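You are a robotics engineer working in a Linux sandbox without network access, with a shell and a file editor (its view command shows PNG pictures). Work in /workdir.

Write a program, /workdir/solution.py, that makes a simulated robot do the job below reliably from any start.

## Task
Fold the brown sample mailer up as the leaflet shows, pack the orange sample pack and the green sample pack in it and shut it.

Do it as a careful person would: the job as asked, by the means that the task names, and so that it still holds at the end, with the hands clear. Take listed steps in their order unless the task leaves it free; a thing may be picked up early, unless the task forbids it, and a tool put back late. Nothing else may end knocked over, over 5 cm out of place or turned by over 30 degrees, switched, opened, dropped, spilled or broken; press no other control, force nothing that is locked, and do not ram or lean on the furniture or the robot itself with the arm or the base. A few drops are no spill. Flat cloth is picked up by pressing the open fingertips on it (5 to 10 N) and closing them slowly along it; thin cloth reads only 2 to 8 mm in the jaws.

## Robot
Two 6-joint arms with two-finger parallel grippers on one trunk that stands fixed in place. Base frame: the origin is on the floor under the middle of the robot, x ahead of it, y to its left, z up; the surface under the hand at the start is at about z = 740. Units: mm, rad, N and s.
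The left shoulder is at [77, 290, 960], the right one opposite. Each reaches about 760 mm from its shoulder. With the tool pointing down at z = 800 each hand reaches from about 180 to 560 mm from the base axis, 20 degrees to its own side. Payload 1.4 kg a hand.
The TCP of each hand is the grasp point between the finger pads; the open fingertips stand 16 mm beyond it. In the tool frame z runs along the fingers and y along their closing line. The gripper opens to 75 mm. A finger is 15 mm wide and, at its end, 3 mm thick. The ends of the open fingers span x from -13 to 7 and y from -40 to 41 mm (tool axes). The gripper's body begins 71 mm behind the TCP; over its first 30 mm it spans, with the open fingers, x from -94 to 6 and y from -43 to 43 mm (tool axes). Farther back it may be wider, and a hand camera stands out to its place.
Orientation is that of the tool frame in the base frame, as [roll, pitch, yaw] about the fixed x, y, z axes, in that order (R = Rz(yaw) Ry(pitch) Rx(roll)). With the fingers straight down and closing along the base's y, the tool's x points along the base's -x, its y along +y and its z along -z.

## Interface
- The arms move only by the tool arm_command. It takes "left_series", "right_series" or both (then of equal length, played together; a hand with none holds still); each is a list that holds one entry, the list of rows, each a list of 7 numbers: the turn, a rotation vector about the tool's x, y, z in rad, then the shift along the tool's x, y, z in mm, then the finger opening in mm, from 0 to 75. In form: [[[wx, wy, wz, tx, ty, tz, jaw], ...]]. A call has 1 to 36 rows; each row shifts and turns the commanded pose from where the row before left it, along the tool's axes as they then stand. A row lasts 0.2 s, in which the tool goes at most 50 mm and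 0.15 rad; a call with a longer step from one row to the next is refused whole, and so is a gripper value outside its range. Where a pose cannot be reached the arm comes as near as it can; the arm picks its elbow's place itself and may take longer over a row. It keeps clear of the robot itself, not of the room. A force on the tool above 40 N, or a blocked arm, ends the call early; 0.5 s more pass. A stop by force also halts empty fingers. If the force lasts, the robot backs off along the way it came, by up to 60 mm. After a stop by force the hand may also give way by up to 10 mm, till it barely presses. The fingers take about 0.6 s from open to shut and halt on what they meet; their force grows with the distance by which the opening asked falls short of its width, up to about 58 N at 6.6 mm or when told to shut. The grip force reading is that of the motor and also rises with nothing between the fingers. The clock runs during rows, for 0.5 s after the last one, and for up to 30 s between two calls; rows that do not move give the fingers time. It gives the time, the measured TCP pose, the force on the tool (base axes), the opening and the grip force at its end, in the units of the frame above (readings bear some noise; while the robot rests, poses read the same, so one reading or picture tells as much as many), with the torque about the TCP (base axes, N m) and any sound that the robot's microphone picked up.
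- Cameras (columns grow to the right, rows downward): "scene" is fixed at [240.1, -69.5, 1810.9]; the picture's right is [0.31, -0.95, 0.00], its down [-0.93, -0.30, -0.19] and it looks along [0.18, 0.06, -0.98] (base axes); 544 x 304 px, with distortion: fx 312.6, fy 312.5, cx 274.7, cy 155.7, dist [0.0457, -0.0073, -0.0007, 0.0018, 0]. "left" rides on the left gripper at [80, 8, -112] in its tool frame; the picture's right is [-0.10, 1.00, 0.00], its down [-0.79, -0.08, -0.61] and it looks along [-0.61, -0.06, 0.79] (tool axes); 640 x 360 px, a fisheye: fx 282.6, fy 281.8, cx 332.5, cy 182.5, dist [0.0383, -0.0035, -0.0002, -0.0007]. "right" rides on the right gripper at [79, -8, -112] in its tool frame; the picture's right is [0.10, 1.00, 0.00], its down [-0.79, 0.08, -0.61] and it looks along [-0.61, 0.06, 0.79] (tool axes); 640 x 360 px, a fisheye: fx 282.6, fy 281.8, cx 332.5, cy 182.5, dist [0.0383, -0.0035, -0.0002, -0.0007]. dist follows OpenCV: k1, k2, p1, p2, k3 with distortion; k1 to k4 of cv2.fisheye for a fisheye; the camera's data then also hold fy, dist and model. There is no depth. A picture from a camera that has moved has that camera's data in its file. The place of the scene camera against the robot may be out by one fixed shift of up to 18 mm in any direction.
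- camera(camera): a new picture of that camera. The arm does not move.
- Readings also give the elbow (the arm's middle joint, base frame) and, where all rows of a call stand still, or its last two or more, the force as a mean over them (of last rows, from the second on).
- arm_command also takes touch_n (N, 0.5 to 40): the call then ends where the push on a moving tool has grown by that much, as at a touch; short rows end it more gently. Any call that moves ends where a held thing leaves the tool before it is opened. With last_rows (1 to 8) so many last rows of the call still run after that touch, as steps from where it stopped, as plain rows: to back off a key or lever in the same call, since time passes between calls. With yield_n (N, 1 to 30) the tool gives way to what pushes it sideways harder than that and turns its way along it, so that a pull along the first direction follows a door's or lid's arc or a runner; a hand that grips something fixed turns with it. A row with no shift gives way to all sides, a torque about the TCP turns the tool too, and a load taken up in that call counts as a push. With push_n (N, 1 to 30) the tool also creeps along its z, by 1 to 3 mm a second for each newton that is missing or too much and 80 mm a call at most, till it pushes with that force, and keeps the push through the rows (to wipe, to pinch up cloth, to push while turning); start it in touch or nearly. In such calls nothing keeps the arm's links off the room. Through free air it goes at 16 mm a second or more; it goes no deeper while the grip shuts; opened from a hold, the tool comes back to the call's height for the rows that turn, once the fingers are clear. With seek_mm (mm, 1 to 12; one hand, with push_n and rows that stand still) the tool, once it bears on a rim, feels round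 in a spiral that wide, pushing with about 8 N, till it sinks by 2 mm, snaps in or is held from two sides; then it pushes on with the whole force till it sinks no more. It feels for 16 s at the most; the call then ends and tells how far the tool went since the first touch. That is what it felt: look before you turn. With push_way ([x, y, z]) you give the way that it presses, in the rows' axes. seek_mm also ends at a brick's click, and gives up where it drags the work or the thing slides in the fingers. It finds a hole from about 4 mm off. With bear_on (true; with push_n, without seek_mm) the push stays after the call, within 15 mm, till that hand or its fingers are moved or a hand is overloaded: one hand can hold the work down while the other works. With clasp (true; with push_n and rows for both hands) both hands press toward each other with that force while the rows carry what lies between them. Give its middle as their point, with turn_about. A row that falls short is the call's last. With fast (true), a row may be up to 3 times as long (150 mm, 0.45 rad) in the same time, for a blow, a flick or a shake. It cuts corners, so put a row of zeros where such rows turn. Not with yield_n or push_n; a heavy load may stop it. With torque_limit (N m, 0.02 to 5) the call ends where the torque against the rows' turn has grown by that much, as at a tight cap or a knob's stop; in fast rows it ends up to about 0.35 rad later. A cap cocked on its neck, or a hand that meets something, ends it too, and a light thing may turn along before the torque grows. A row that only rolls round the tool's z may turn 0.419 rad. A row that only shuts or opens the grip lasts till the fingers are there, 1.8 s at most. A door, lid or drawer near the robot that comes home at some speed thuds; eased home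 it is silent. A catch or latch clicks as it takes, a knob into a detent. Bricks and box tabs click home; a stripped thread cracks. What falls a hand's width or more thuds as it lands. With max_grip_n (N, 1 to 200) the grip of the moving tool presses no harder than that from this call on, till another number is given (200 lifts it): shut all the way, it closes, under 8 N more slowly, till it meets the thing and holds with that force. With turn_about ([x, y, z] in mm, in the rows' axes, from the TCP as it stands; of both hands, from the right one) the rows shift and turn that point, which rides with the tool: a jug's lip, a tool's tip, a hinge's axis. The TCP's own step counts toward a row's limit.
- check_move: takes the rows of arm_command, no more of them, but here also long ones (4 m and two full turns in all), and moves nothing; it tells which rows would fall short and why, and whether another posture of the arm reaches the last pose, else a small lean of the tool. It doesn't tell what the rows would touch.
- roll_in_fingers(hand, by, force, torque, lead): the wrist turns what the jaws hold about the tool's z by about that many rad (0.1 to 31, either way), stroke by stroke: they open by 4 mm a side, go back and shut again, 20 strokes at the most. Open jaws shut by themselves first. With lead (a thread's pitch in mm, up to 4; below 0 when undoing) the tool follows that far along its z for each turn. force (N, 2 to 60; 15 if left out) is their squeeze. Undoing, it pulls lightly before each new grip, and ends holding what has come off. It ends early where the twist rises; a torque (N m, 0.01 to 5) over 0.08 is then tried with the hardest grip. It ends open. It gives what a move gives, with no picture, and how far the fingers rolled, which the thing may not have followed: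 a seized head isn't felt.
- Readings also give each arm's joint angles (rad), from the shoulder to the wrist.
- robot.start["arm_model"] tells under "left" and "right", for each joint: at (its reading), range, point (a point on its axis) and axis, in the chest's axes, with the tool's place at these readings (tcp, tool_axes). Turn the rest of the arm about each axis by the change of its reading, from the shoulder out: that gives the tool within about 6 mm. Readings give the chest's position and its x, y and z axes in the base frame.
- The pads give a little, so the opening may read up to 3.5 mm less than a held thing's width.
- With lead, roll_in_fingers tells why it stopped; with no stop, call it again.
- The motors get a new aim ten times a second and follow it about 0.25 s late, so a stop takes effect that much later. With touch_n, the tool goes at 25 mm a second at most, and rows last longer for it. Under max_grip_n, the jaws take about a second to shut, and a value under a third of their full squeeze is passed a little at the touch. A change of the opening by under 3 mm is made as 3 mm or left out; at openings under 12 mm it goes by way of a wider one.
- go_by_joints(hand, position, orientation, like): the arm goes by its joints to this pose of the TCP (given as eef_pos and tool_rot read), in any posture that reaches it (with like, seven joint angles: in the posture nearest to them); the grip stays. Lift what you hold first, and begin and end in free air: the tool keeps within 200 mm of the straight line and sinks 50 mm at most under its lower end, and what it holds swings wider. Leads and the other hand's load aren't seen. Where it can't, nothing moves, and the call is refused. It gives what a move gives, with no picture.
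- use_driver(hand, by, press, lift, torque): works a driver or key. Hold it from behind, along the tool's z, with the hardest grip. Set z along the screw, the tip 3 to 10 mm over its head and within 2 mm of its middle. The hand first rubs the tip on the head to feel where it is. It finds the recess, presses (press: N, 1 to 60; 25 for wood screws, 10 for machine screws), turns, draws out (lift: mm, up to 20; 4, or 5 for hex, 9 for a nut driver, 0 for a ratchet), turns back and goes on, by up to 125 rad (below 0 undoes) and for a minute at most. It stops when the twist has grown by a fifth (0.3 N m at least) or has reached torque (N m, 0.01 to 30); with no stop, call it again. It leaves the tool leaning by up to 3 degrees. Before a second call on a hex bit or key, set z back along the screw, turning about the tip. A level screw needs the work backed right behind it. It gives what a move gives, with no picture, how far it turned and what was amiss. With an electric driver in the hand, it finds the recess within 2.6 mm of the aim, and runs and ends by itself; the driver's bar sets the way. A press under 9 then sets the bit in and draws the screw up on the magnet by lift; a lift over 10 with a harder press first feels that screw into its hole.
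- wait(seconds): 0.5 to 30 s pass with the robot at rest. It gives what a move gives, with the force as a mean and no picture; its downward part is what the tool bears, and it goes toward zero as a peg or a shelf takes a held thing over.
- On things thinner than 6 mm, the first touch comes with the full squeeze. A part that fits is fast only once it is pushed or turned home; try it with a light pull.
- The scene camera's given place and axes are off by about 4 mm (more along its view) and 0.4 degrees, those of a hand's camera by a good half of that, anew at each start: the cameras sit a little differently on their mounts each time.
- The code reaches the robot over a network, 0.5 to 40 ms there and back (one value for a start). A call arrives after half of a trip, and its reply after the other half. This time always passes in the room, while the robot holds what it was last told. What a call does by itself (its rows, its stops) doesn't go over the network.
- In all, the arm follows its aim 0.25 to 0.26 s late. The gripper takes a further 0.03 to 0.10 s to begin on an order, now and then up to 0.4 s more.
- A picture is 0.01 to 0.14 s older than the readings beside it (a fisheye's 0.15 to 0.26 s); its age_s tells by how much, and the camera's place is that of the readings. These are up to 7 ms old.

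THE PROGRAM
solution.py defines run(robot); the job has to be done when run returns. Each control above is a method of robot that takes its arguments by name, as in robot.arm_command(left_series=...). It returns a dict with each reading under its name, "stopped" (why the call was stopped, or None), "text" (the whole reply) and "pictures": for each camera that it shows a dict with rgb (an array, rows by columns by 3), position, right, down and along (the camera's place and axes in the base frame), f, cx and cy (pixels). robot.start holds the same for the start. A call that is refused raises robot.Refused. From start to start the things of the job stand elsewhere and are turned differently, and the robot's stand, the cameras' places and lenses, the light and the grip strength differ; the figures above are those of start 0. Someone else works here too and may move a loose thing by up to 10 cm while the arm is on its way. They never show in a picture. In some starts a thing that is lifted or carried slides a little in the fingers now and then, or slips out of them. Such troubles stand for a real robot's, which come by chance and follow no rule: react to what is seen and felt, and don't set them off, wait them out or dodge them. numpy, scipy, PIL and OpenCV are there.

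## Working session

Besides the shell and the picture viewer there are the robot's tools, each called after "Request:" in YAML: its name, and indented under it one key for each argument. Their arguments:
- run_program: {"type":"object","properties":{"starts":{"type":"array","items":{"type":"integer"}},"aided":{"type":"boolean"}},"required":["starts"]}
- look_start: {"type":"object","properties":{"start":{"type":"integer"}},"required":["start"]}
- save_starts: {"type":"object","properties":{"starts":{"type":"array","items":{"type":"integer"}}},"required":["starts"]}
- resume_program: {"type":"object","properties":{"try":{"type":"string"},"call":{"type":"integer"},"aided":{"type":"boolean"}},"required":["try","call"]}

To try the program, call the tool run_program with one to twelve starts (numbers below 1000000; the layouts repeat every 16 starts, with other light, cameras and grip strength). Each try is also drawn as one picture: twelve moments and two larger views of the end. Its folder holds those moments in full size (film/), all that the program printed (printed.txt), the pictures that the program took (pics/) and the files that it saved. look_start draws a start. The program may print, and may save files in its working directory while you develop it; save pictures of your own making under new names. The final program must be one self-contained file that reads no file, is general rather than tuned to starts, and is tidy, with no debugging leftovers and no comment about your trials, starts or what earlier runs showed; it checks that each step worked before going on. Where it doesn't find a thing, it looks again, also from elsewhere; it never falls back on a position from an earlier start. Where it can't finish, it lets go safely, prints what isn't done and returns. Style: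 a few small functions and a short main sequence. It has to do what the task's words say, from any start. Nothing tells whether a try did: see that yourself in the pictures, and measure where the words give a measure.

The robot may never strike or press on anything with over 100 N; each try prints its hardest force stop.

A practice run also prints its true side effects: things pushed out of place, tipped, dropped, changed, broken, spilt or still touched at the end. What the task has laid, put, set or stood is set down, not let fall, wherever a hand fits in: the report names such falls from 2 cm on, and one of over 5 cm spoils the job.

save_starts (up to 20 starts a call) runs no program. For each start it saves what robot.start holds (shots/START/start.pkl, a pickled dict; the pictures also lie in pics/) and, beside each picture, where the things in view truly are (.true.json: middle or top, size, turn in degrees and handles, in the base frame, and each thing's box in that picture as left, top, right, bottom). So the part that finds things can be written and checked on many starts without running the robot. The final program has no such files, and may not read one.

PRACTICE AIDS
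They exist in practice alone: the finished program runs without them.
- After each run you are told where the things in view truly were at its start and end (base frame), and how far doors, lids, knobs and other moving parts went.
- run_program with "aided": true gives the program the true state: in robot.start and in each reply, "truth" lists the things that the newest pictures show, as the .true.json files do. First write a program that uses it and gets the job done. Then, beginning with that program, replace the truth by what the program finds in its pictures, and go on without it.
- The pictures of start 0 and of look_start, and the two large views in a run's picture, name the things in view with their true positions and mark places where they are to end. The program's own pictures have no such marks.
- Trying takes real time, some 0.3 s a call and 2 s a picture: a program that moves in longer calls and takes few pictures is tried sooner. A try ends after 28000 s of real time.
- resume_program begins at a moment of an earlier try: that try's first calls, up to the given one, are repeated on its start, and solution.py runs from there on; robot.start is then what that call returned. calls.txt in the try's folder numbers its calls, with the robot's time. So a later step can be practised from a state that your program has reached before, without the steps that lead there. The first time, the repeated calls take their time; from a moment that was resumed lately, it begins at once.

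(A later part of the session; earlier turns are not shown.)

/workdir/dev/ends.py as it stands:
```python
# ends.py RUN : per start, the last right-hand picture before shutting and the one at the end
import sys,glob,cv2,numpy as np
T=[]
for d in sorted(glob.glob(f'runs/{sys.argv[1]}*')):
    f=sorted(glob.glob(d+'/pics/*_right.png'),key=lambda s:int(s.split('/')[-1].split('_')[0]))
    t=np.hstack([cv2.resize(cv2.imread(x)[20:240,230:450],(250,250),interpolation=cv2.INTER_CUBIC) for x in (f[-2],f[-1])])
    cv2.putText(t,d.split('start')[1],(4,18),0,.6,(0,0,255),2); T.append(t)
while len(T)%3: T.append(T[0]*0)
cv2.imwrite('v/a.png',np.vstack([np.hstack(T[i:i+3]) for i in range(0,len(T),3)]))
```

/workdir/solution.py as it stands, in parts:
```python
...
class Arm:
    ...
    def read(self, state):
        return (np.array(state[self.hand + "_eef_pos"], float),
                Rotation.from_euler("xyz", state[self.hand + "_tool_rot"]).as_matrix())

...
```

View /workdir/v/b.png

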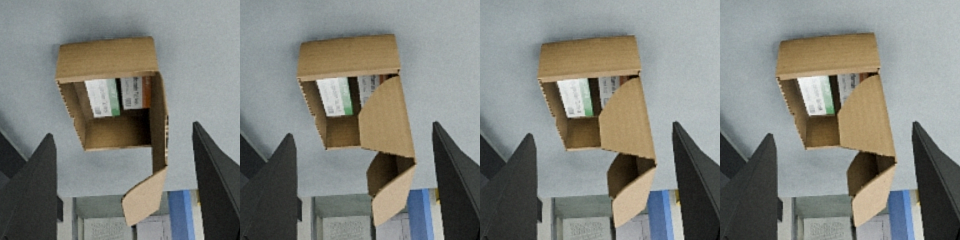

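Request:
run_program:
  starts: [1016,1017,1019,1020,1021,1022]

```text
start 1016: the program ran to its end; ended at 1023 s after 600 calls; force stops 0; side effects: none; picture: runs/142_start1016/film.png
truly, at the start (base frame, mm): brown sample mailer middle [374.0, 146.0, 741.0], turned -128.0 degrees; orange sample pack middle [479.0, 496.0, 749.0], turned 142.0 degrees; brown sample mailer inside top [377.0, 144.0, 743.0], turned -128.0 degrees; green sample pack middle [417.0, -227.0, 749.0], turned -145.0 degrees; brown sample mailer front wall middle [300.0, 202.0, 741.0], turned to 0.0 degrees (shut 90.0, open 0.0); brown sample mailer left front ear middle [375.0, 299.0, 741.0], turned to -0.0 degrees (shut 90.0, open 0.0); brown sample mailer left outer wall middle [453.0, 249.0, 741.0], turned to 0.0 degrees (shut 90.0, open 0.0); brown sample mailer right front ear middle [226.0, 105.0, 741.0], turned to -0.0 degrees (shut 90.0, open 0.0); brown sample mailer left wall top middle [474.0, 277.0, 741.0], turned to 0.0 degrees (shut 90.0, open 0.0); brown sample mailer left inner wall middle [495.0, 304.0, 741.0], turned to 0.0 degrees (shut 90.0, open 0.0); brown sample mailer right outer wall middle [295.0, 43.0, 741.0], turned to 0.0 degrees (shut 90.0, open 0.0); brown sample mailer back wall middle [448.0, 89.0, 741.0], turned to -0.0 degrees (shut 90.0, open 0.0); brown sample mailer left back ear middle [521.0, 187.0, 741.0], turned to 0.0 degrees (shut 90.0, open 0.0); brown sample mailer right wall top middle [273.0, 15.0, 741.0], turned to 0.0 degrees (shut 90.0, open 0.0); brown sample mailer right back ear middle [372.0, -7.0, 741.0], turned to 0.0 degrees (shut 90.0, open 0.0); brown sample mailer right inner wall middle [252.0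, -12.0, 741.0], turned to 0.0 degrees (shut 90.0, open 0.0)
truly, at the end (base frame, mm): brown sample mailer left wall top middle [374.0, 100.0, 805.0], turned to 87.3 degrees (shut 90.0, open 0.0); brown sample mailer right wall top middle [376.0, -90.0, 805.0], turned to 89.0 degrees (shut 90.0, open 0.0); brown sample mailer left outer wall middle [374.0, 104.0, 773.0], turned to 89.6 degrees (shut 90.0, open 0.0); brown sample mailer left lid wing middle [374.0, 91.0, 779.0], turned to 93.3 degrees (shut 90.0, open 0.0); brown sample mailer left inner wall middle [374.0, 97.0, 774.0], turned to 92.0 degrees (shut 90.0, open 0.0); brown sample mailer right outer wall middle [377.0, -93.0, 773.0], turned to 89.6 degrees (shut 90.0, open 0.0); brown sample mailer right lid wing middle [377.0, -81.0, 779.0], turned to 91.4 degrees (shut 90.0, open 0.0); brown sample mailer right inner wall middle [376.0, -86.0, 774.0], turned to 90.3 degrees (shut 90.0, open 0.0); brown sample mailer lid middle [375.0, 5.0, 802.0], turned to 91.1 degrees (shut 90.0, open 0.0); brown sample mailer back wall middle [436.0, 6.0, 773.0], turned to 91.1 degrees (shut 90.0, open 0.0); brown sample mailer front wall middle [313.0, 4.0, 773.0], turned to 89.3 degrees (shut 90.0, open 0.0)
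truly, parts that move: brown sample mailer front wall turns from 90 (shut) to 0 (open) degrees: 0 at the start, 0 to 156.5 on the way, 89.3 at the end; brown sample mailer left front ear turns from 90 (shut) to 0 (open) degrees: -0 at the start, -63.8 to 155.9 on the way, 89.5 at the end; brown sample mailer left outer wall turns from 90 (shut) to 0 (open) degrees: 0 at the start, -0.1 to 90.5 on the way, 89.6 at the end; brown sample mailer right front ear turns from 90 (shut) to 0 (open) degrees: -0 at the start, -63.8 to 154.8 on the way, 89.5 at the end; brown sample mailer left wall top turns from 90 (shut) to 0 (open) degrees: 0 at the start, -0.5 to 90.5 on the way, 87.3 at the end; brown sample mailer left inner wall turns from 90 (shut) to 0 (open) degrees: 0 at the start, -0.2 to 128.6 on the way, 92 at the end; brown sample mailer right outer wall turns from 90 (shut) to 0 (open) degrees: 0 at the start, -0.1 to 90.5 on the way, 89.6 at the end; brown sample mailer back wall turns from 90 (shut) to 0 (open) degrees: -0 at the start, -0.6 to 161.7 on the way, 91.1 at the end
Done: find the blank
Done: move the orange pack aside
Done: move the green pack aside
Done: lay the blank square
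Done: turn up the left strip's end
Done: turn up the right strip's end
Done: raise the back wall
Done: raise the front wall
Done: fold the right ears in
Done: fold the left ears in
Done: square the end walls
Done: roll and lock the left wall
Done: roll and lock the right wall
Done: let the tray stand
Done: pack the orange pack
Done: pack the green pack
Done: bend the tuck flap
Done: bend the lid's wings
Done: shut the lid

start 1017: the program ran to its end; ended at 972 s after 573 calls; force stops 0; side effects: none; picture: runs/142_start1017/film.png
truly, at the start (base frame, mm): brown sample mailer middle [432.0, -1.0, 741.0], turned -107.0 degrees; orange sample pack middle [491.0, 312.0, 749.0], turned 59.0 degrees; brown sample mailer inside top [436.0, -2.0, 743.0], turned -107.0 degrees; green sample pack middle [498.0, -291.0, 749.0], turned 67.0 degrees; brown sample mailer right inner wall middle [375.0, -191.0, 741.0], turned to 0.0 degrees (shut 90.0, open 0.0); brown sample mailer right wall top middle [385.0, -159.0, 741.0], turned to 0.0 degrees (shut 90.0, open 0.0); brown sample mailer right outer wall middle [395.0, -125.0, 741.0], turned to 0.0 degrees (shut 90.0, open 0.0); brown sample mailer right back ear middle [485.0, -145.0, 741.0], turned to 0.0 degrees (shut 90.0, open 0.0); brown sample mailer right front ear middle [309.0, -91.0, 741.0], turned to -0.0 degrees (shut 90.0, open 0.0); brown sample mailer right lid wing middle [578.0, -160.0, 741.0], turned to 0.0 degrees (shut 90.0, open 0.0); brown sample mailer front wall middle [344.0, 26.0, 741.0], turned to 0.0 degrees (shut 90.0, open 0.0); brown sample mailer back wall middle [522.0, -28.0, 741.0], turned to -0.0 degrees (shut 90.0, open 0.0); brown sample mailer left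 front ear middle [380.0, 143.0, 741.0], turned to -0.0 degrees (shut 90.0, open 0.0); brown sample mailer lid middle [609.0, -54.0, 741.0], turned to 0.0 degrees (shut 90.0, open 0.0); brown sample mailer left outer wall middle [470.0, 124.0, 741.0], turned to 0.0 degrees (shut 90.0, open 0.0); brown sample mailer left wall top middle [480.0, 157.0, 741.0], turned to 0.0 degrees (shut 90.0, open 0.0)
truly, at the end (base frame, mm): brown sample mailer left wall top middle [372.0, 105.0, 805.0], turned to 87.9 degrees (shut 90.0, open 0.0); brown sample mailer right wall top middle [383.0, -85.0, 805.0], turned to 89.1 degrees (shut 90.0, open 0.0); brown sample mailer left outer wall middle [372.0, 108.0, 773.0], turned to 89.6 degrees (shut 90.0, open 0.0); brown sample mailer left lid wing middle [373.0, 95.0, 779.0], turned to 93.9 degrees (shut 90.0, open 0.0); brown sample mailer left inner wall middle [372.0, 101.0, 774.0], turned to 91.4 degrees (shut 90.0, open 0.0); brown sample mailer right outer wall middle [383.0, -88.0, 773.0], turned to 89.6 degrees (shut 90.0, open 0.0); brown sample mailer right lid wing middle [383.0, -76.0, 779.0], turned to 91.9 degrees (shut 90.0, open 0.0); brown sample mailer right inner wall middle [383.0, -81.0, 774.0], turned to 90.2 degrees (shut 90.0, open 0.0); brown sample mailer lid middle [378.0, 10.0, 802.0], turned to 91.1 degrees (shut 90.0, open 0.0); brown sample mailer back wall middle [438.0, 14.0, 773.0], turned to 91.1 degrees (shut 90.0, open 0.0); brown sample mailer front wall middle [316.0, 7.0, 773.0], turned to 89.3 degrees (shut 90.0, open 0.0)
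truly, parts that move: brown sample mailer right inner wall turns from 90 (shut) to 0 (open) degrees: 0 at the start, -0.1 to 125.9 on the way, 90.2 at the end; brown sample mailer right wall top turns from 90 (shut) to 0 (open) degrees: 0 at the start, -0.4 to 90.8 on the way, 89.1 at the end; brown sample mailer right outer wall turns from 90 (shut) to 0 (open) degrees: 0 at the start, -0.1 to 90.5 on the way, 89.6 at the end; brown sample mailer right back ear turns from 90 (shut) to 0 (open) degrees: 0 at the start, -78.8 to 157.3 on the way, 89.5 at the end; brown sample mailer right front ear turns from 90 (shut) to 0 (open) degrees: -0 at the start, -51.8 to 155.1 on the way, 89.5 at the end; brown sample mailer right lid wing turns from 90 (shut) to 0 (open) degrees: 0 at the start, 0 to 156.1 on the way, 91.9 at the end; brown sample mailer front wall turns from 90 (shut) to 0 (open) degrees: 0 at the start, 0 to 152.9 on the way, 89.3 at the end; brown sample mailer back wall turns from 90 (shut) to 0 (open) degrees: -0 at the start, -0.4 to 161.4 on the way, 91.1 at the end
Done: find the blank
Done: move the orange pack aside
Done: move the green pack aside
Done: lay the blank square
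Done: turn up the left strip's end
Done: turn up the right strip's end
Done: raise the back wall
Done: raise the front wall
Done: fold the right ears in
Done: fold the left ears in
Done: square the end walls
Done: roll and lock the left wall
Done: roll and lock the right wall
Done: let the tray stand
Done: pack the orange pack
Done: pack the green pack
Done: bend the tuck flap
Done: bend the lid's wings
Done: shut the lid

start 1019: the program ran to its end; ended at 970 s after 576 calls; force stops 0; side effects: none; picture: runs/142_start1019/film.png
truly, at the start (base frame, mm): brown sample mailer middle [399.0, 15.0, 741.0], turned -73.0 degrees; orange sample pack middle [562.0, 434.0, 749.0], turned 109.0 degrees; brown sample mailer inside top [403.0, 16.0, 743.0], turned -73.0 degrees; green sample pack middle [445.0, -364.0, 749.0], turned -105.0 degrees; brown sample mailer right front ear middle [347.0, -129.0, 741.0], turned to -0.0 degrees (shut 90.0, open 0.0); brown sample mailer front wall middle [311.0, -12.0, 741.0], turned to 0.0 degrees (shut 90.0, open 0.0); brown sample mailer right outer wall middle [437.0, -110.0, 741.0], turned to 0.0 degrees (shut 90.0, open 0.0); brown sample mailer right wall top middle [447.0, -143.0, 741.0], turned to 0.0 degrees (shut 90.0, open 0.0); brown sample mailer right inner wall middle [457.0, -176.0, 741.0], turned to 0.0 degrees (shut 90.0, open 0.0); brown sample mailer left wall top middle [352.0, 173.0, 741.0], turned to 0.0 degrees (shut 90.0, open 0.0); brown sample mailer left front ear middle [277.0, 106.0, 741.0], turned to -0.0 degrees (shut 90.0, open 0.0); brown sample mailer left inner wall middle [342.0, 206.0, 741.0], turned to 0.0 degrees (shut 90.0, open 0.0); brown sample mailer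 left outer wall middle [362.0, 139.0, 741.0], turned to 0.0 degrees (shut 90.0, open 0.0); brown sample mailer right back ear middle [522.0, -76.0, 741.0], turned to 0.0 degrees (shut 90.0, open 0.0); brown sample mailer back wall middle [489.0, 41.0, 741.0], turned to -0.0 degrees (shut 90.0, open 0.0); brown sample mailer left back ear middle [452.0, 158.0, 741.0], turned to 0.0 degrees (shut 90.0, open 0.0)
truly, at the end (base frame, mm): brown sample mailer left wall top middle [388.0, 99.0, 805.0], turned to 87.8 degrees (shut 90.0, open 0.0); brown sample mailer right wall top middle [391.0, -91.0, 805.0], turned to 88.7 degrees (shut 90.0, open 0.0); brown sample mailer left outer wall middle [388.0, 103.0, 773.0], turned to 89.6 degrees (shut 90.0, open 0.0); brown sample mailer left lid wing middle [389.0, 90.0, 779.0], turned to 93.0 degrees (shut 90.0, open 0.0); brown sample mailer left inner wall middle [388.0, 95.0, 774.0], turned to 91.5 degrees (shut 90.0, open 0.0); brown sample mailer right outer wall middle [391.0, -94.0, 773.0], turned to 89.6 degrees (shut 90.0, open 0.0); brown sample mailer right lid wing middle [391.0, -82.0, 779.0], turned to 92.0 degrees (shut 90.0, open 0.0); brown sample mailer right inner wall middle [391.0, -87.0, 774.0], turned to 90.7 degrees (shut 90.0, open 0.0); brown sample mailer lid middle [390.0, 4.0, 802.0], turned to 91.1 degrees (shut 90.0, open 0.0); brown sample mailer back wall middle [451.0, 5.0, 773.0], turned to 91.1 degrees (shut 90.0, open 0.0); brown sample mailer front wall middle [328.0, 3.0, 773.0], turned to 89.2 degrees (shut 90.0, open 0.0)
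truly, parts that move: brown sample mailer right front ear turns from 90 (shut) to 0 (open) degrees: -0 at the start, -36.1 to 156.7 on the way, 89.5 at the end; brown sample mailer front wall turns from 90 (shut) to 0 (open) degrees: 0 at the start, 0 to 148.8 on the way, 89.2 at the end; brown sample mailer right outer wall turns from 90 (shut) to 0 (open) degrees: 0 at the start, -0.1 to 90.4 on the way, 89.6 at the end; brown sample mailer right wall top turns from 90 (shut) to 0 (open) degrees: 0 at the start, -0.4 to 90.4 on the way, 88.7 at the end; brown sample mailer right inner wall turns from 90 (shut) to 0 (open) degrees: 0 at the start, -0.1 to 123.4 on the way, 90.7 at the end; brown sample mailer left wall top turns from 90 (shut) to 0 (open) degrees: 0 at the start, -0.5 to 90.8 on the way, 87.8 at the end; brown sample mailer left front ear turns from 90 (shut) to 0 (open) degrees: -0 at the start, -36.1 to 156.8 on the way, 89.5 at the end; brown sample mailer left inner wall turns from 90 (shut) to 0 (open) degrees: 0 at the start, -0.2 to 128.3 on the way, 91.5 at the end
Done: find the blank
Done: move the orange pack aside
Done: move the green pack aside
Done: lay the blank square
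Done: turn up the left strip's end
Done: turn up the right strip's end
Done: raise the back wall
Done: raise the front wall
Done: fold the right ears in
Done: fold the left ears in
Done: square the end walls
Done: roll and lock the left wall
Done: roll and lock the right wall
Done: let the tray stand
Done: pack the orange pack
Done: pack the green pack
Done: bend the tuck flap
Done: bend the lid's wings
Done: shut the lid

start 1020: the program ran to its end; ended at 953 s after 571 calls; force stops 0; side effects: none; picture: runs/142_start1020/film.png
truly, at the start (base frame, mm): brown sample mailer middle [395.0, 174.0, 741.0], turned -104.0 degrees; orange sample pack middle [400.0, 529.0, 749.0], turned -176.0 degrees; brown sample mailer inside top [399.0, 173.0, 743.0], turned -104.0 degrees; green sample pack middle [424.0, -245.0, 749.0], turned 32.0 degrees; brown sample mailer left front ear middle [336.0, 315.0, 741.0], turned to -0.0 degrees (shut 90.0, open 0.0); brown sample mailer front wall middle [305.0, 196.0, 741.0], turned to 0.0 degrees (shut 90.0, open 0.0); brown sample mailer left outer wall middle [427.0, 300.0, 741.0], turned to 0.0 degrees (shut 90.0, open 0.0); brown sample mailer left wall top middle [435.0, 334.0, 741.0], turned to 0.0 degrees (shut 90.0, open 0.0); brown sample mailer left inner wall middle [444.0, 367.0, 741.0], turned to 0.0 degrees (shut 90.0, open 0.0); brown sample mailer right front ear middle [276.0, 77.0, 741.0], turned to -0.0 degrees (shut 90.0, open 0.0); brown sample mailer left back ear middle [514.0, 270.0, 741.0], turned to 0.0 degrees (shut 90.0, open 0.0); brown sample mailer back wall middle [485.0, 151.0, 741.0], turned to -0.0 degrees (shut 90.0, open 0.0); brown sample mailer right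 outer wall middle [363.0, 48.0, 741.0], turned to 0.0 degrees (shut 90.0, open 0.0); brown sample mailer right wall top middle [355.0, 14.0, 741.0], turned to 0.0 degrees (shut 90.0, open 0.0); brown sample mailer right back ear middle [454.0, 33.0, 741.0], turned to 0.0 degrees (shut 90.0, open 0.0); brown sample mailer right inner wall middle [346.0, -19.0, 741.0], turned to 0.0 degrees (shut 90.0, open 0.0)
truly, at the end (base frame, mm): brown sample mailer left wall top middle [379.0, 97.0, 805.0], turned to 87.2 degrees (shut 90.0, open 0.0); brown sample mailer right wall top middle [378.0, -94.0, 805.0], turned to 88.9 degrees (shut 90.0, open 0.0); brown sample mailer left outer wall middle [379.0, 100.0, 773.0], turned to 89.6 degrees (shut 90.0, open 0.0); brown sample mailer left lid wing middle [379.0, 87.0, 779.0], turned to 94.0 degrees (shut 90.0, open 0.0); brown sample mailer left inner wall middle [379.0, 93.0, 774.0], turned to 92.1 degrees (shut 90.0, open 0.0); brown sample mailer right outer wall middle [378.0, -97.0, 773.0], turned to 89.6 degrees (shut 90.0, open 0.0); brown sample mailer right lid wing middle [379.0, -86.0, 779.0], turned to 89.4 degrees (shut 90.0, open 0.0); brown sample mailer right inner wall middle [378.0, -90.0, 774.0], turned to 90.4 degrees (shut 90.0, open 0.0); brown sample mailer lid middle [379.0, 1.0, 802.0], turned to 91.1 degrees (shut 90.0, open 0.0); brown sample mailer back wall middle [439.0, 1.0, 773.0], turned to 91.1 degrees (shut 90.0, open 0.0); brown sample mailer front wall middle [317.0, 2.0, 773.0], turned to 89.2 degrees (shut 90.0, open 0.0)
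truly, parts that move: brown sample mailer left front ear turns from 90 (shut) to 0 (open) degrees: -0 at the start, -43.7 to 151.2 on the way, 89.5 at the end; brown sample mailer front wall turns from 90 (shut) to 0 (open) degrees: 0 at the start, 0 to 150.7 on the way, 89.2 at the end; brown sample mailer left outer wall turns from 90 (shut) to 0 (open) degrees: 0 at the start, -0.1 to 90.4 on the way, 89.6 at the end; brown sample mailer left wall top turns from 90 (shut) to 0 (open) degrees: 0 at the start, -0.7 to 90.3 on the way, 87.2 at the end; brown sample mailer left inner wall turns from 90 (shut) to 0 (open) degrees: 0 at the start, 0 to 127.8 on the way, 92.1 at the end; brown sample mailer right front ear turns from 90 (shut) to 0 (open) degrees: -0 at the start, -43.7 to 153.7 on the way, 89.5 at the end; brown sample mailer left back ear turns from 90 (shut) to 0 (open) degrees: 0 at the start, -78.9 to 158 on the way, 89.5 at the end; brown sample mailer back wall turns from 90 (shut) to 0 (open) degrees: -0 at the start, -0.4 to 161.5 on the way, 91.1 at the end
Done: find the blank
Done: move the orange pack aside
Done: move the green pack aside
Done: lay the blank square
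Done: turn up the left strip's end
Done: turn up the right strip's end
Done: raise the back wall
Done: raise the front wall
Done: fold the right ears in
Done: fold the left ears in
Done: square the end walls
Done: roll and lock the left wall
Done: roll and lock the right wall
Done: let the tray stand
Done: pack the orange pack
Done: pack the green pack
Done: bend the tuck flap
Done: bend the lid's wings
Done: shut the lid

start 1021: the program ran to its end; ended at 980 s after 568 calls; force stops 0; side effects: none; picture: runs/142_start1021/film.png
truly, at the start (base frame, mm): brown sample mailer middle [425.0, 74.0, 741.0], turned -127.0 degrees; orange sample pack middle [496.0, 451.0, 749.0], turned 141.0 degrees; brown sample mailer inside top [428.0, 72.0, 743.0], turned -127.0 degrees; green sample pack middle [478.0, -289.0, 749.0], turned 107.0 degrees; brown sample mailer right inner wall middle [304.0, -84.0, 741.0], turned to 0.0 degrees (shut 90.0, open 0.0); brown sample mailer right wall top middle [325.0, -57.0, 741.0], turned to 0.0 degrees (shut 90.0, open 0.0); brown sample mailer front wall middle [351.0, 131.0, 741.0], turned to 0.0 degrees (shut 90.0, open 0.0); brown sample mailer right outer wall middle [346.0, -29.0, 741.0], turned to 0.0 degrees (shut 90.0, open 0.0); brown sample mailer left front ear middle [426.0, 227.0, 741.0], turned to -0.0 degrees (shut 90.0, open 0.0); brown sample mailer right back ear middle [423.0, -78.0, 741.0], turned to 0.0 degrees (shut 90.0, open 0.0); brown sample mailer right front ear middle [278.0, 33.0, 741.0], turned to -0.0 degrees (shut 90.0, open 0.0); brown sample mailer left outer wall middle [504.0, 178.0, 741.0], turned to 0.0 degrees (shut 90.0, open 0.0); brown sample mailer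 left wall top middle [525.0, 205.0, 741.0], turned to 0.0 degrees (shut 90.0, open 0.0); brown sample mailer right lid wing middle [505.0, -126.0, 741.0], turned to 0.0 degrees (shut 90.0, open 0.0); brown sample mailer left inner wall middle [546.0, 233.0, 741.0], turned to 0.0 degrees (shut 90.0, open 0.0); brown sample mailer back wall middle [499.0, 18.0, 741.0], turned to -0.0 degrees (shut 90.0, open 0.0)
truly, at the end (base frame, mm): brown sample mailer left wall top middle [379.0, 101.0, 805.0], turned to 86.7 degrees (shut 90.0, open 0.0); brown sample mailer right wall top middle [384.0, -89.0, 805.0], turned to 89.0 degrees (shut 90.0, open 0.0); brown sample mailer left outer wall middle [379.0, 104.0, 773.0], turned to 89.6 degrees (shut 90.0, open 0.0); brown sample mailer left lid wing middle [380.0, 92.0, 779.0], turned to 93.2 degrees (shut 90.0, open 0.0); brown sample mailer left inner wall middle [379.0, 97.0, 774.0], turned to 92.7 degrees (shut 90.0, open 0.0); brown sample mailer right outer wall middle [384.0, -93.0, 773.0], turned to 89.6 degrees (shut 90.0, open 0.0); brown sample mailer right lid wing middle [384.0, -81.0, 779.0], turned to 89.4 degrees (shut 90.0, open 0.0); brown sample mailer right inner wall middle [384.0, -86.0, 774.0], turned to 90.3 degrees (shut 90.0, open 0.0); brown sample mailer lid middle [382.0, 6.0, 802.0], turned to 91.2 degrees (shut 90.0, open 0.0); brown sample mailer back wall middle [443.0, 7.0, 773.0], turned to 91.1 degrees (shut 90.0, open 0.0); brown sample mailer front wall middle [320.0, 4.0, 773.0], turned to 89.3 degrees (shut 90.0, open 0.0)
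truly, parts that move: brown sample mailer right inner wall turns from 90 (shut) to 0 (open) degrees: 0 at the start, 0 to 129.4 on the way, 90.3 at the end; brown sample mailer right wall top turns from 90 (shut) to 0 (open) degrees: 0 at the start, -1.2 to 90.6 on the way, 89 at the end; brown sample mailer front wall turns from 90 (shut) to 0 (open) degrees: 0 at the start, 0 to 147.6 on the way, 89.3 at the end; brown sample mailer right outer wall turns from 90 (shut) to 0 (open) degrees: 0 at the start, -0.1 to 90.5 on the way, 89.6 at the end; brown sample mailer left front ear turns from 90 (shut) to 0 (open) degrees: -0 at the start, -30.7 to 154.8 on the way, 89.5 at the end; brown sample mailer right back ear turns from 90 (shut) to 0 (open) degrees: 0 at the start, -76.7 to 160.9 on the way, 89.5 at the end; brown sample mailer right front ear turns from 90 (shut) to 0 (open) degrees: -0 at the start, -30.7 to 153.3 on the way, 89.5 at the end; brown sample mailer left outer wall turns from 90 (shut) to 0 (open) degrees: 0 at the start, -0.1 to 90.5 on the way, 89.6 at the end
Done: find the blank
Done: move the orange pack aside
Done: move the green pack aside
Done: lay the blank square
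Done: turn up the left strip's end
Done: turn up the right strip's end
Done: raise the back wall
Done: raise the front wall
Done: fold the right ears in
Done: fold the left ears in
Done: square the end walls
Done: roll and lock the left wall
Done: roll and lock the right wall
Done: let the tray stand
Done: pack the orange pack
Done: pack the green pack
Done: bend the tuck flap
Done: bend the lid's wings
Done: shut the lid

start 1022: the program ran to its end; ended at 955 s after 567 calls; force stops 0; side effects: none; picture: runs/142_start1022/film.png
truly, at the start (base frame, mm): brown sample mailer middle [376.0, -46.0, 741.0], turned -94.0 degrees; orange sample pack middle [389.0, 332.0, 749.0], turned -132.0 degrees; brown sample mailer inside top [380.0, -47.0, 743.0], turned -94.0 degrees; green sample pack middle [453.0, -280.0, 749.0], turned -113.0 degrees; brown sample mailer right front ear middle [275.0, -161.0, 741.0], turned to -0.0 degrees (shut 90.0, open 0.0); brown sample mailer right outer wall middle [366.0, -176.0, 741.0], turned to 0.0 degrees (shut 90.0, open 0.0); brown sample mailer front wall middle [283.0, -39.0, 741.0], turned to 0.0 degrees (shut 90.0, open 0.0); brown sample mailer right wall top middle [363.0, -211.0, 741.0], turned to 0.0 degrees (shut 90.0, open 0.0); brown sample mailer right inner wall middle [361.0, -245.0, 741.0], turned to 0.0 degrees (shut 90.0, open 0.0); brown sample mailer right back ear middle [458.0, -175.0, 741.0], turned to 0.0 degrees (shut 90.0, open 0.0); brown sample mailer back wall middle [469.0, -54.0, 741.0], turned to -0.0 degrees (shut 90.0, open 0.0); brown sample mailer left front ear middle [294.0, 83.0, 741.0], turned to -0.0 degrees (shut 90.0, open 0.0); brown sample mailer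 left outer wall middle [386.0, 83.0, 741.0], turned to 0.0 degrees (shut 90.0, open 0.0); brown sample mailer left wall top middle [389.0, 118.0, 741.0], turned to 0.0 degrees (shut 90.0, open 0.0); brown sample mailer left inner wall middle [391.0, 152.0, 741.0], turned to 0.0 degrees (shut 90.0, open 0.0); brown sample mailer right lid wing middle [552.0, -171.0, 741.0], turned to 0.0 degrees (shut 90.0, open 0.0)
truly, at the end (base frame, mm): brown sample mailer left wall top middle [374.0, 103.0, 805.0], turned to 86.0 degrees (shut 90.0, open 0.0); brown sample mailer right wall top middle [371.0, -87.0, 805.0], turned to 89.1 degrees (shut 90.0, open 0.0); brown sample mailer left outer wall middle [374.0, 106.0, 773.0], turned to 89.6 degrees (shut 90.0, open 0.0); brown sample mailer left lid wing middle [374.0, 94.0, 779.0], turned to 93.4 degrees (shut 90.0, open 0.0); brown sample mailer left inner wall middle [374.0, 99.0, 774.0], turned to 93.4 degrees (shut 90.0, open 0.0); brown sample mailer right outer wall middle [371.0, -91.0, 773.0], turned to 89.6 degrees (shut 90.0, open 0.0); brown sample mailer right lid wing middle [372.0, -79.0, 779.0], turned to 91.3 degrees (shut 90.0, open 0.0); brown sample mailer right inner wall middle [372.0, -83.0, 774.0], turned to 90.3 degrees (shut 90.0, open 0.0); brown sample mailer lid middle [373.0, 8.0, 802.0], turned to 91.2 degrees (shut 90.0, open 0.0); brown sample mailer back wall middle [434.0, 7.0, 773.0], turned to 91.0 degrees (shut 90.0, open 0.0); brown sample mailer front wall middle [311.0, 9.0, 773.0], turned to 89.3 degrees (shut 90.0, open 0.0)
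truly, parts that move: brown sample mailer right front ear turns from 90 (shut) to 0 (open) degrees: -0 at the start, -39.4 to 153.3 on the way, 89.5 at the end; brown sample mailer right outer wall turns from 90 (shut) to 0 (open) degrees: 0 at the start, -0.1 to 90.4 on the way, 89.6 at the end; brown sample mailer front wall turns from 90 (shut) to 0 (open) degrees: 0 at the start, 0 to 149.6 on the way, 89.3 at the end; brown sample mailer right wall top turns from 90 (shut) to 0 (open) degrees: 0 at the start, -0.7 to 91 on the way, 89.1 at the end; brown sample mailer right inner wall turns from 90 (shut) to 0 (open) degrees: 0 at the start, -0.1 to 123 on the way, 90.3 at the end; brown sample mailer right back ear turns from 90 (shut) to 0 (open) degrees: 0 at the start, -78.9 to 156.3 on the way, 89.5 at the end; brown sample mailer back wall turns from 90 (shut) to 0 (open) degrees: -0 at the start, -0.4 to 161.5 on the way, 91 at the end; brown sample mailer left front ear turns from 90 (shut) to 0 (open) degrees: -0 at the start, -39.4 to 151 on the way, 89.5 at the end
Done: find the blank
Done: move the orange pack aside
Done: move the green pack aside
Done: lay the blank square
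Done: turn up the left strip's end
Done: turn up the right strip's end
Done: raise the back wall
Done: raise the front wall
Done: fold the right ears in
Done: fold the left ears in
Done: square the end walls
Done: roll and lock the left wall
Done: roll and lock the right wall
Done: let the tray stand
Done: pack the orange pack
Done: pack the green pack
Done: bend the tuck flap
Done: bend the lid's wings
Done: shut the lid
```

```bash
cd /workdir; python3 dev/ends.py 142; cmp solution.py runs/142_start1022/solution.py && cmp solution.py runs/141_start1008/solution.py && echo "tested file is the final one"; grep -nE "open\(|pickle|truth|imread|imwrite|TODO|debug|\bstart[0-9]|print\(" solution.py; python3 - <<'EOF'
import ast,re
s=open('solution.py').read()
print('unused:',[n.name for n in ast.walk(ast.parse(s)) if isinstance(n,ast.FunctionDef) and len(re.findall(r'\b%s\b'%n.name,s))<2])
EOF
```

```text
tested file is the final one
1457:                print("While letting go:", trouble)
1469:            print("Trouble:", trouble)
1499:            print("Not done:", "; ".join(rest[0] for rest in STEPS[i:]))
1501:        print("Done:", what)
unused: []
```

View /workdir/v/a.png

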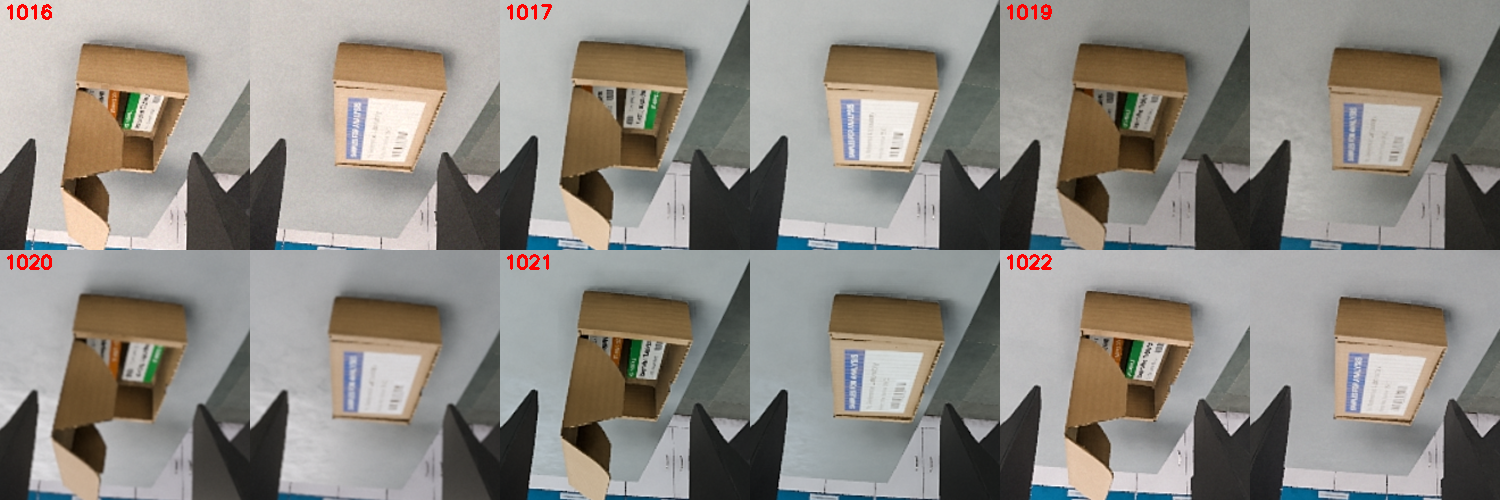

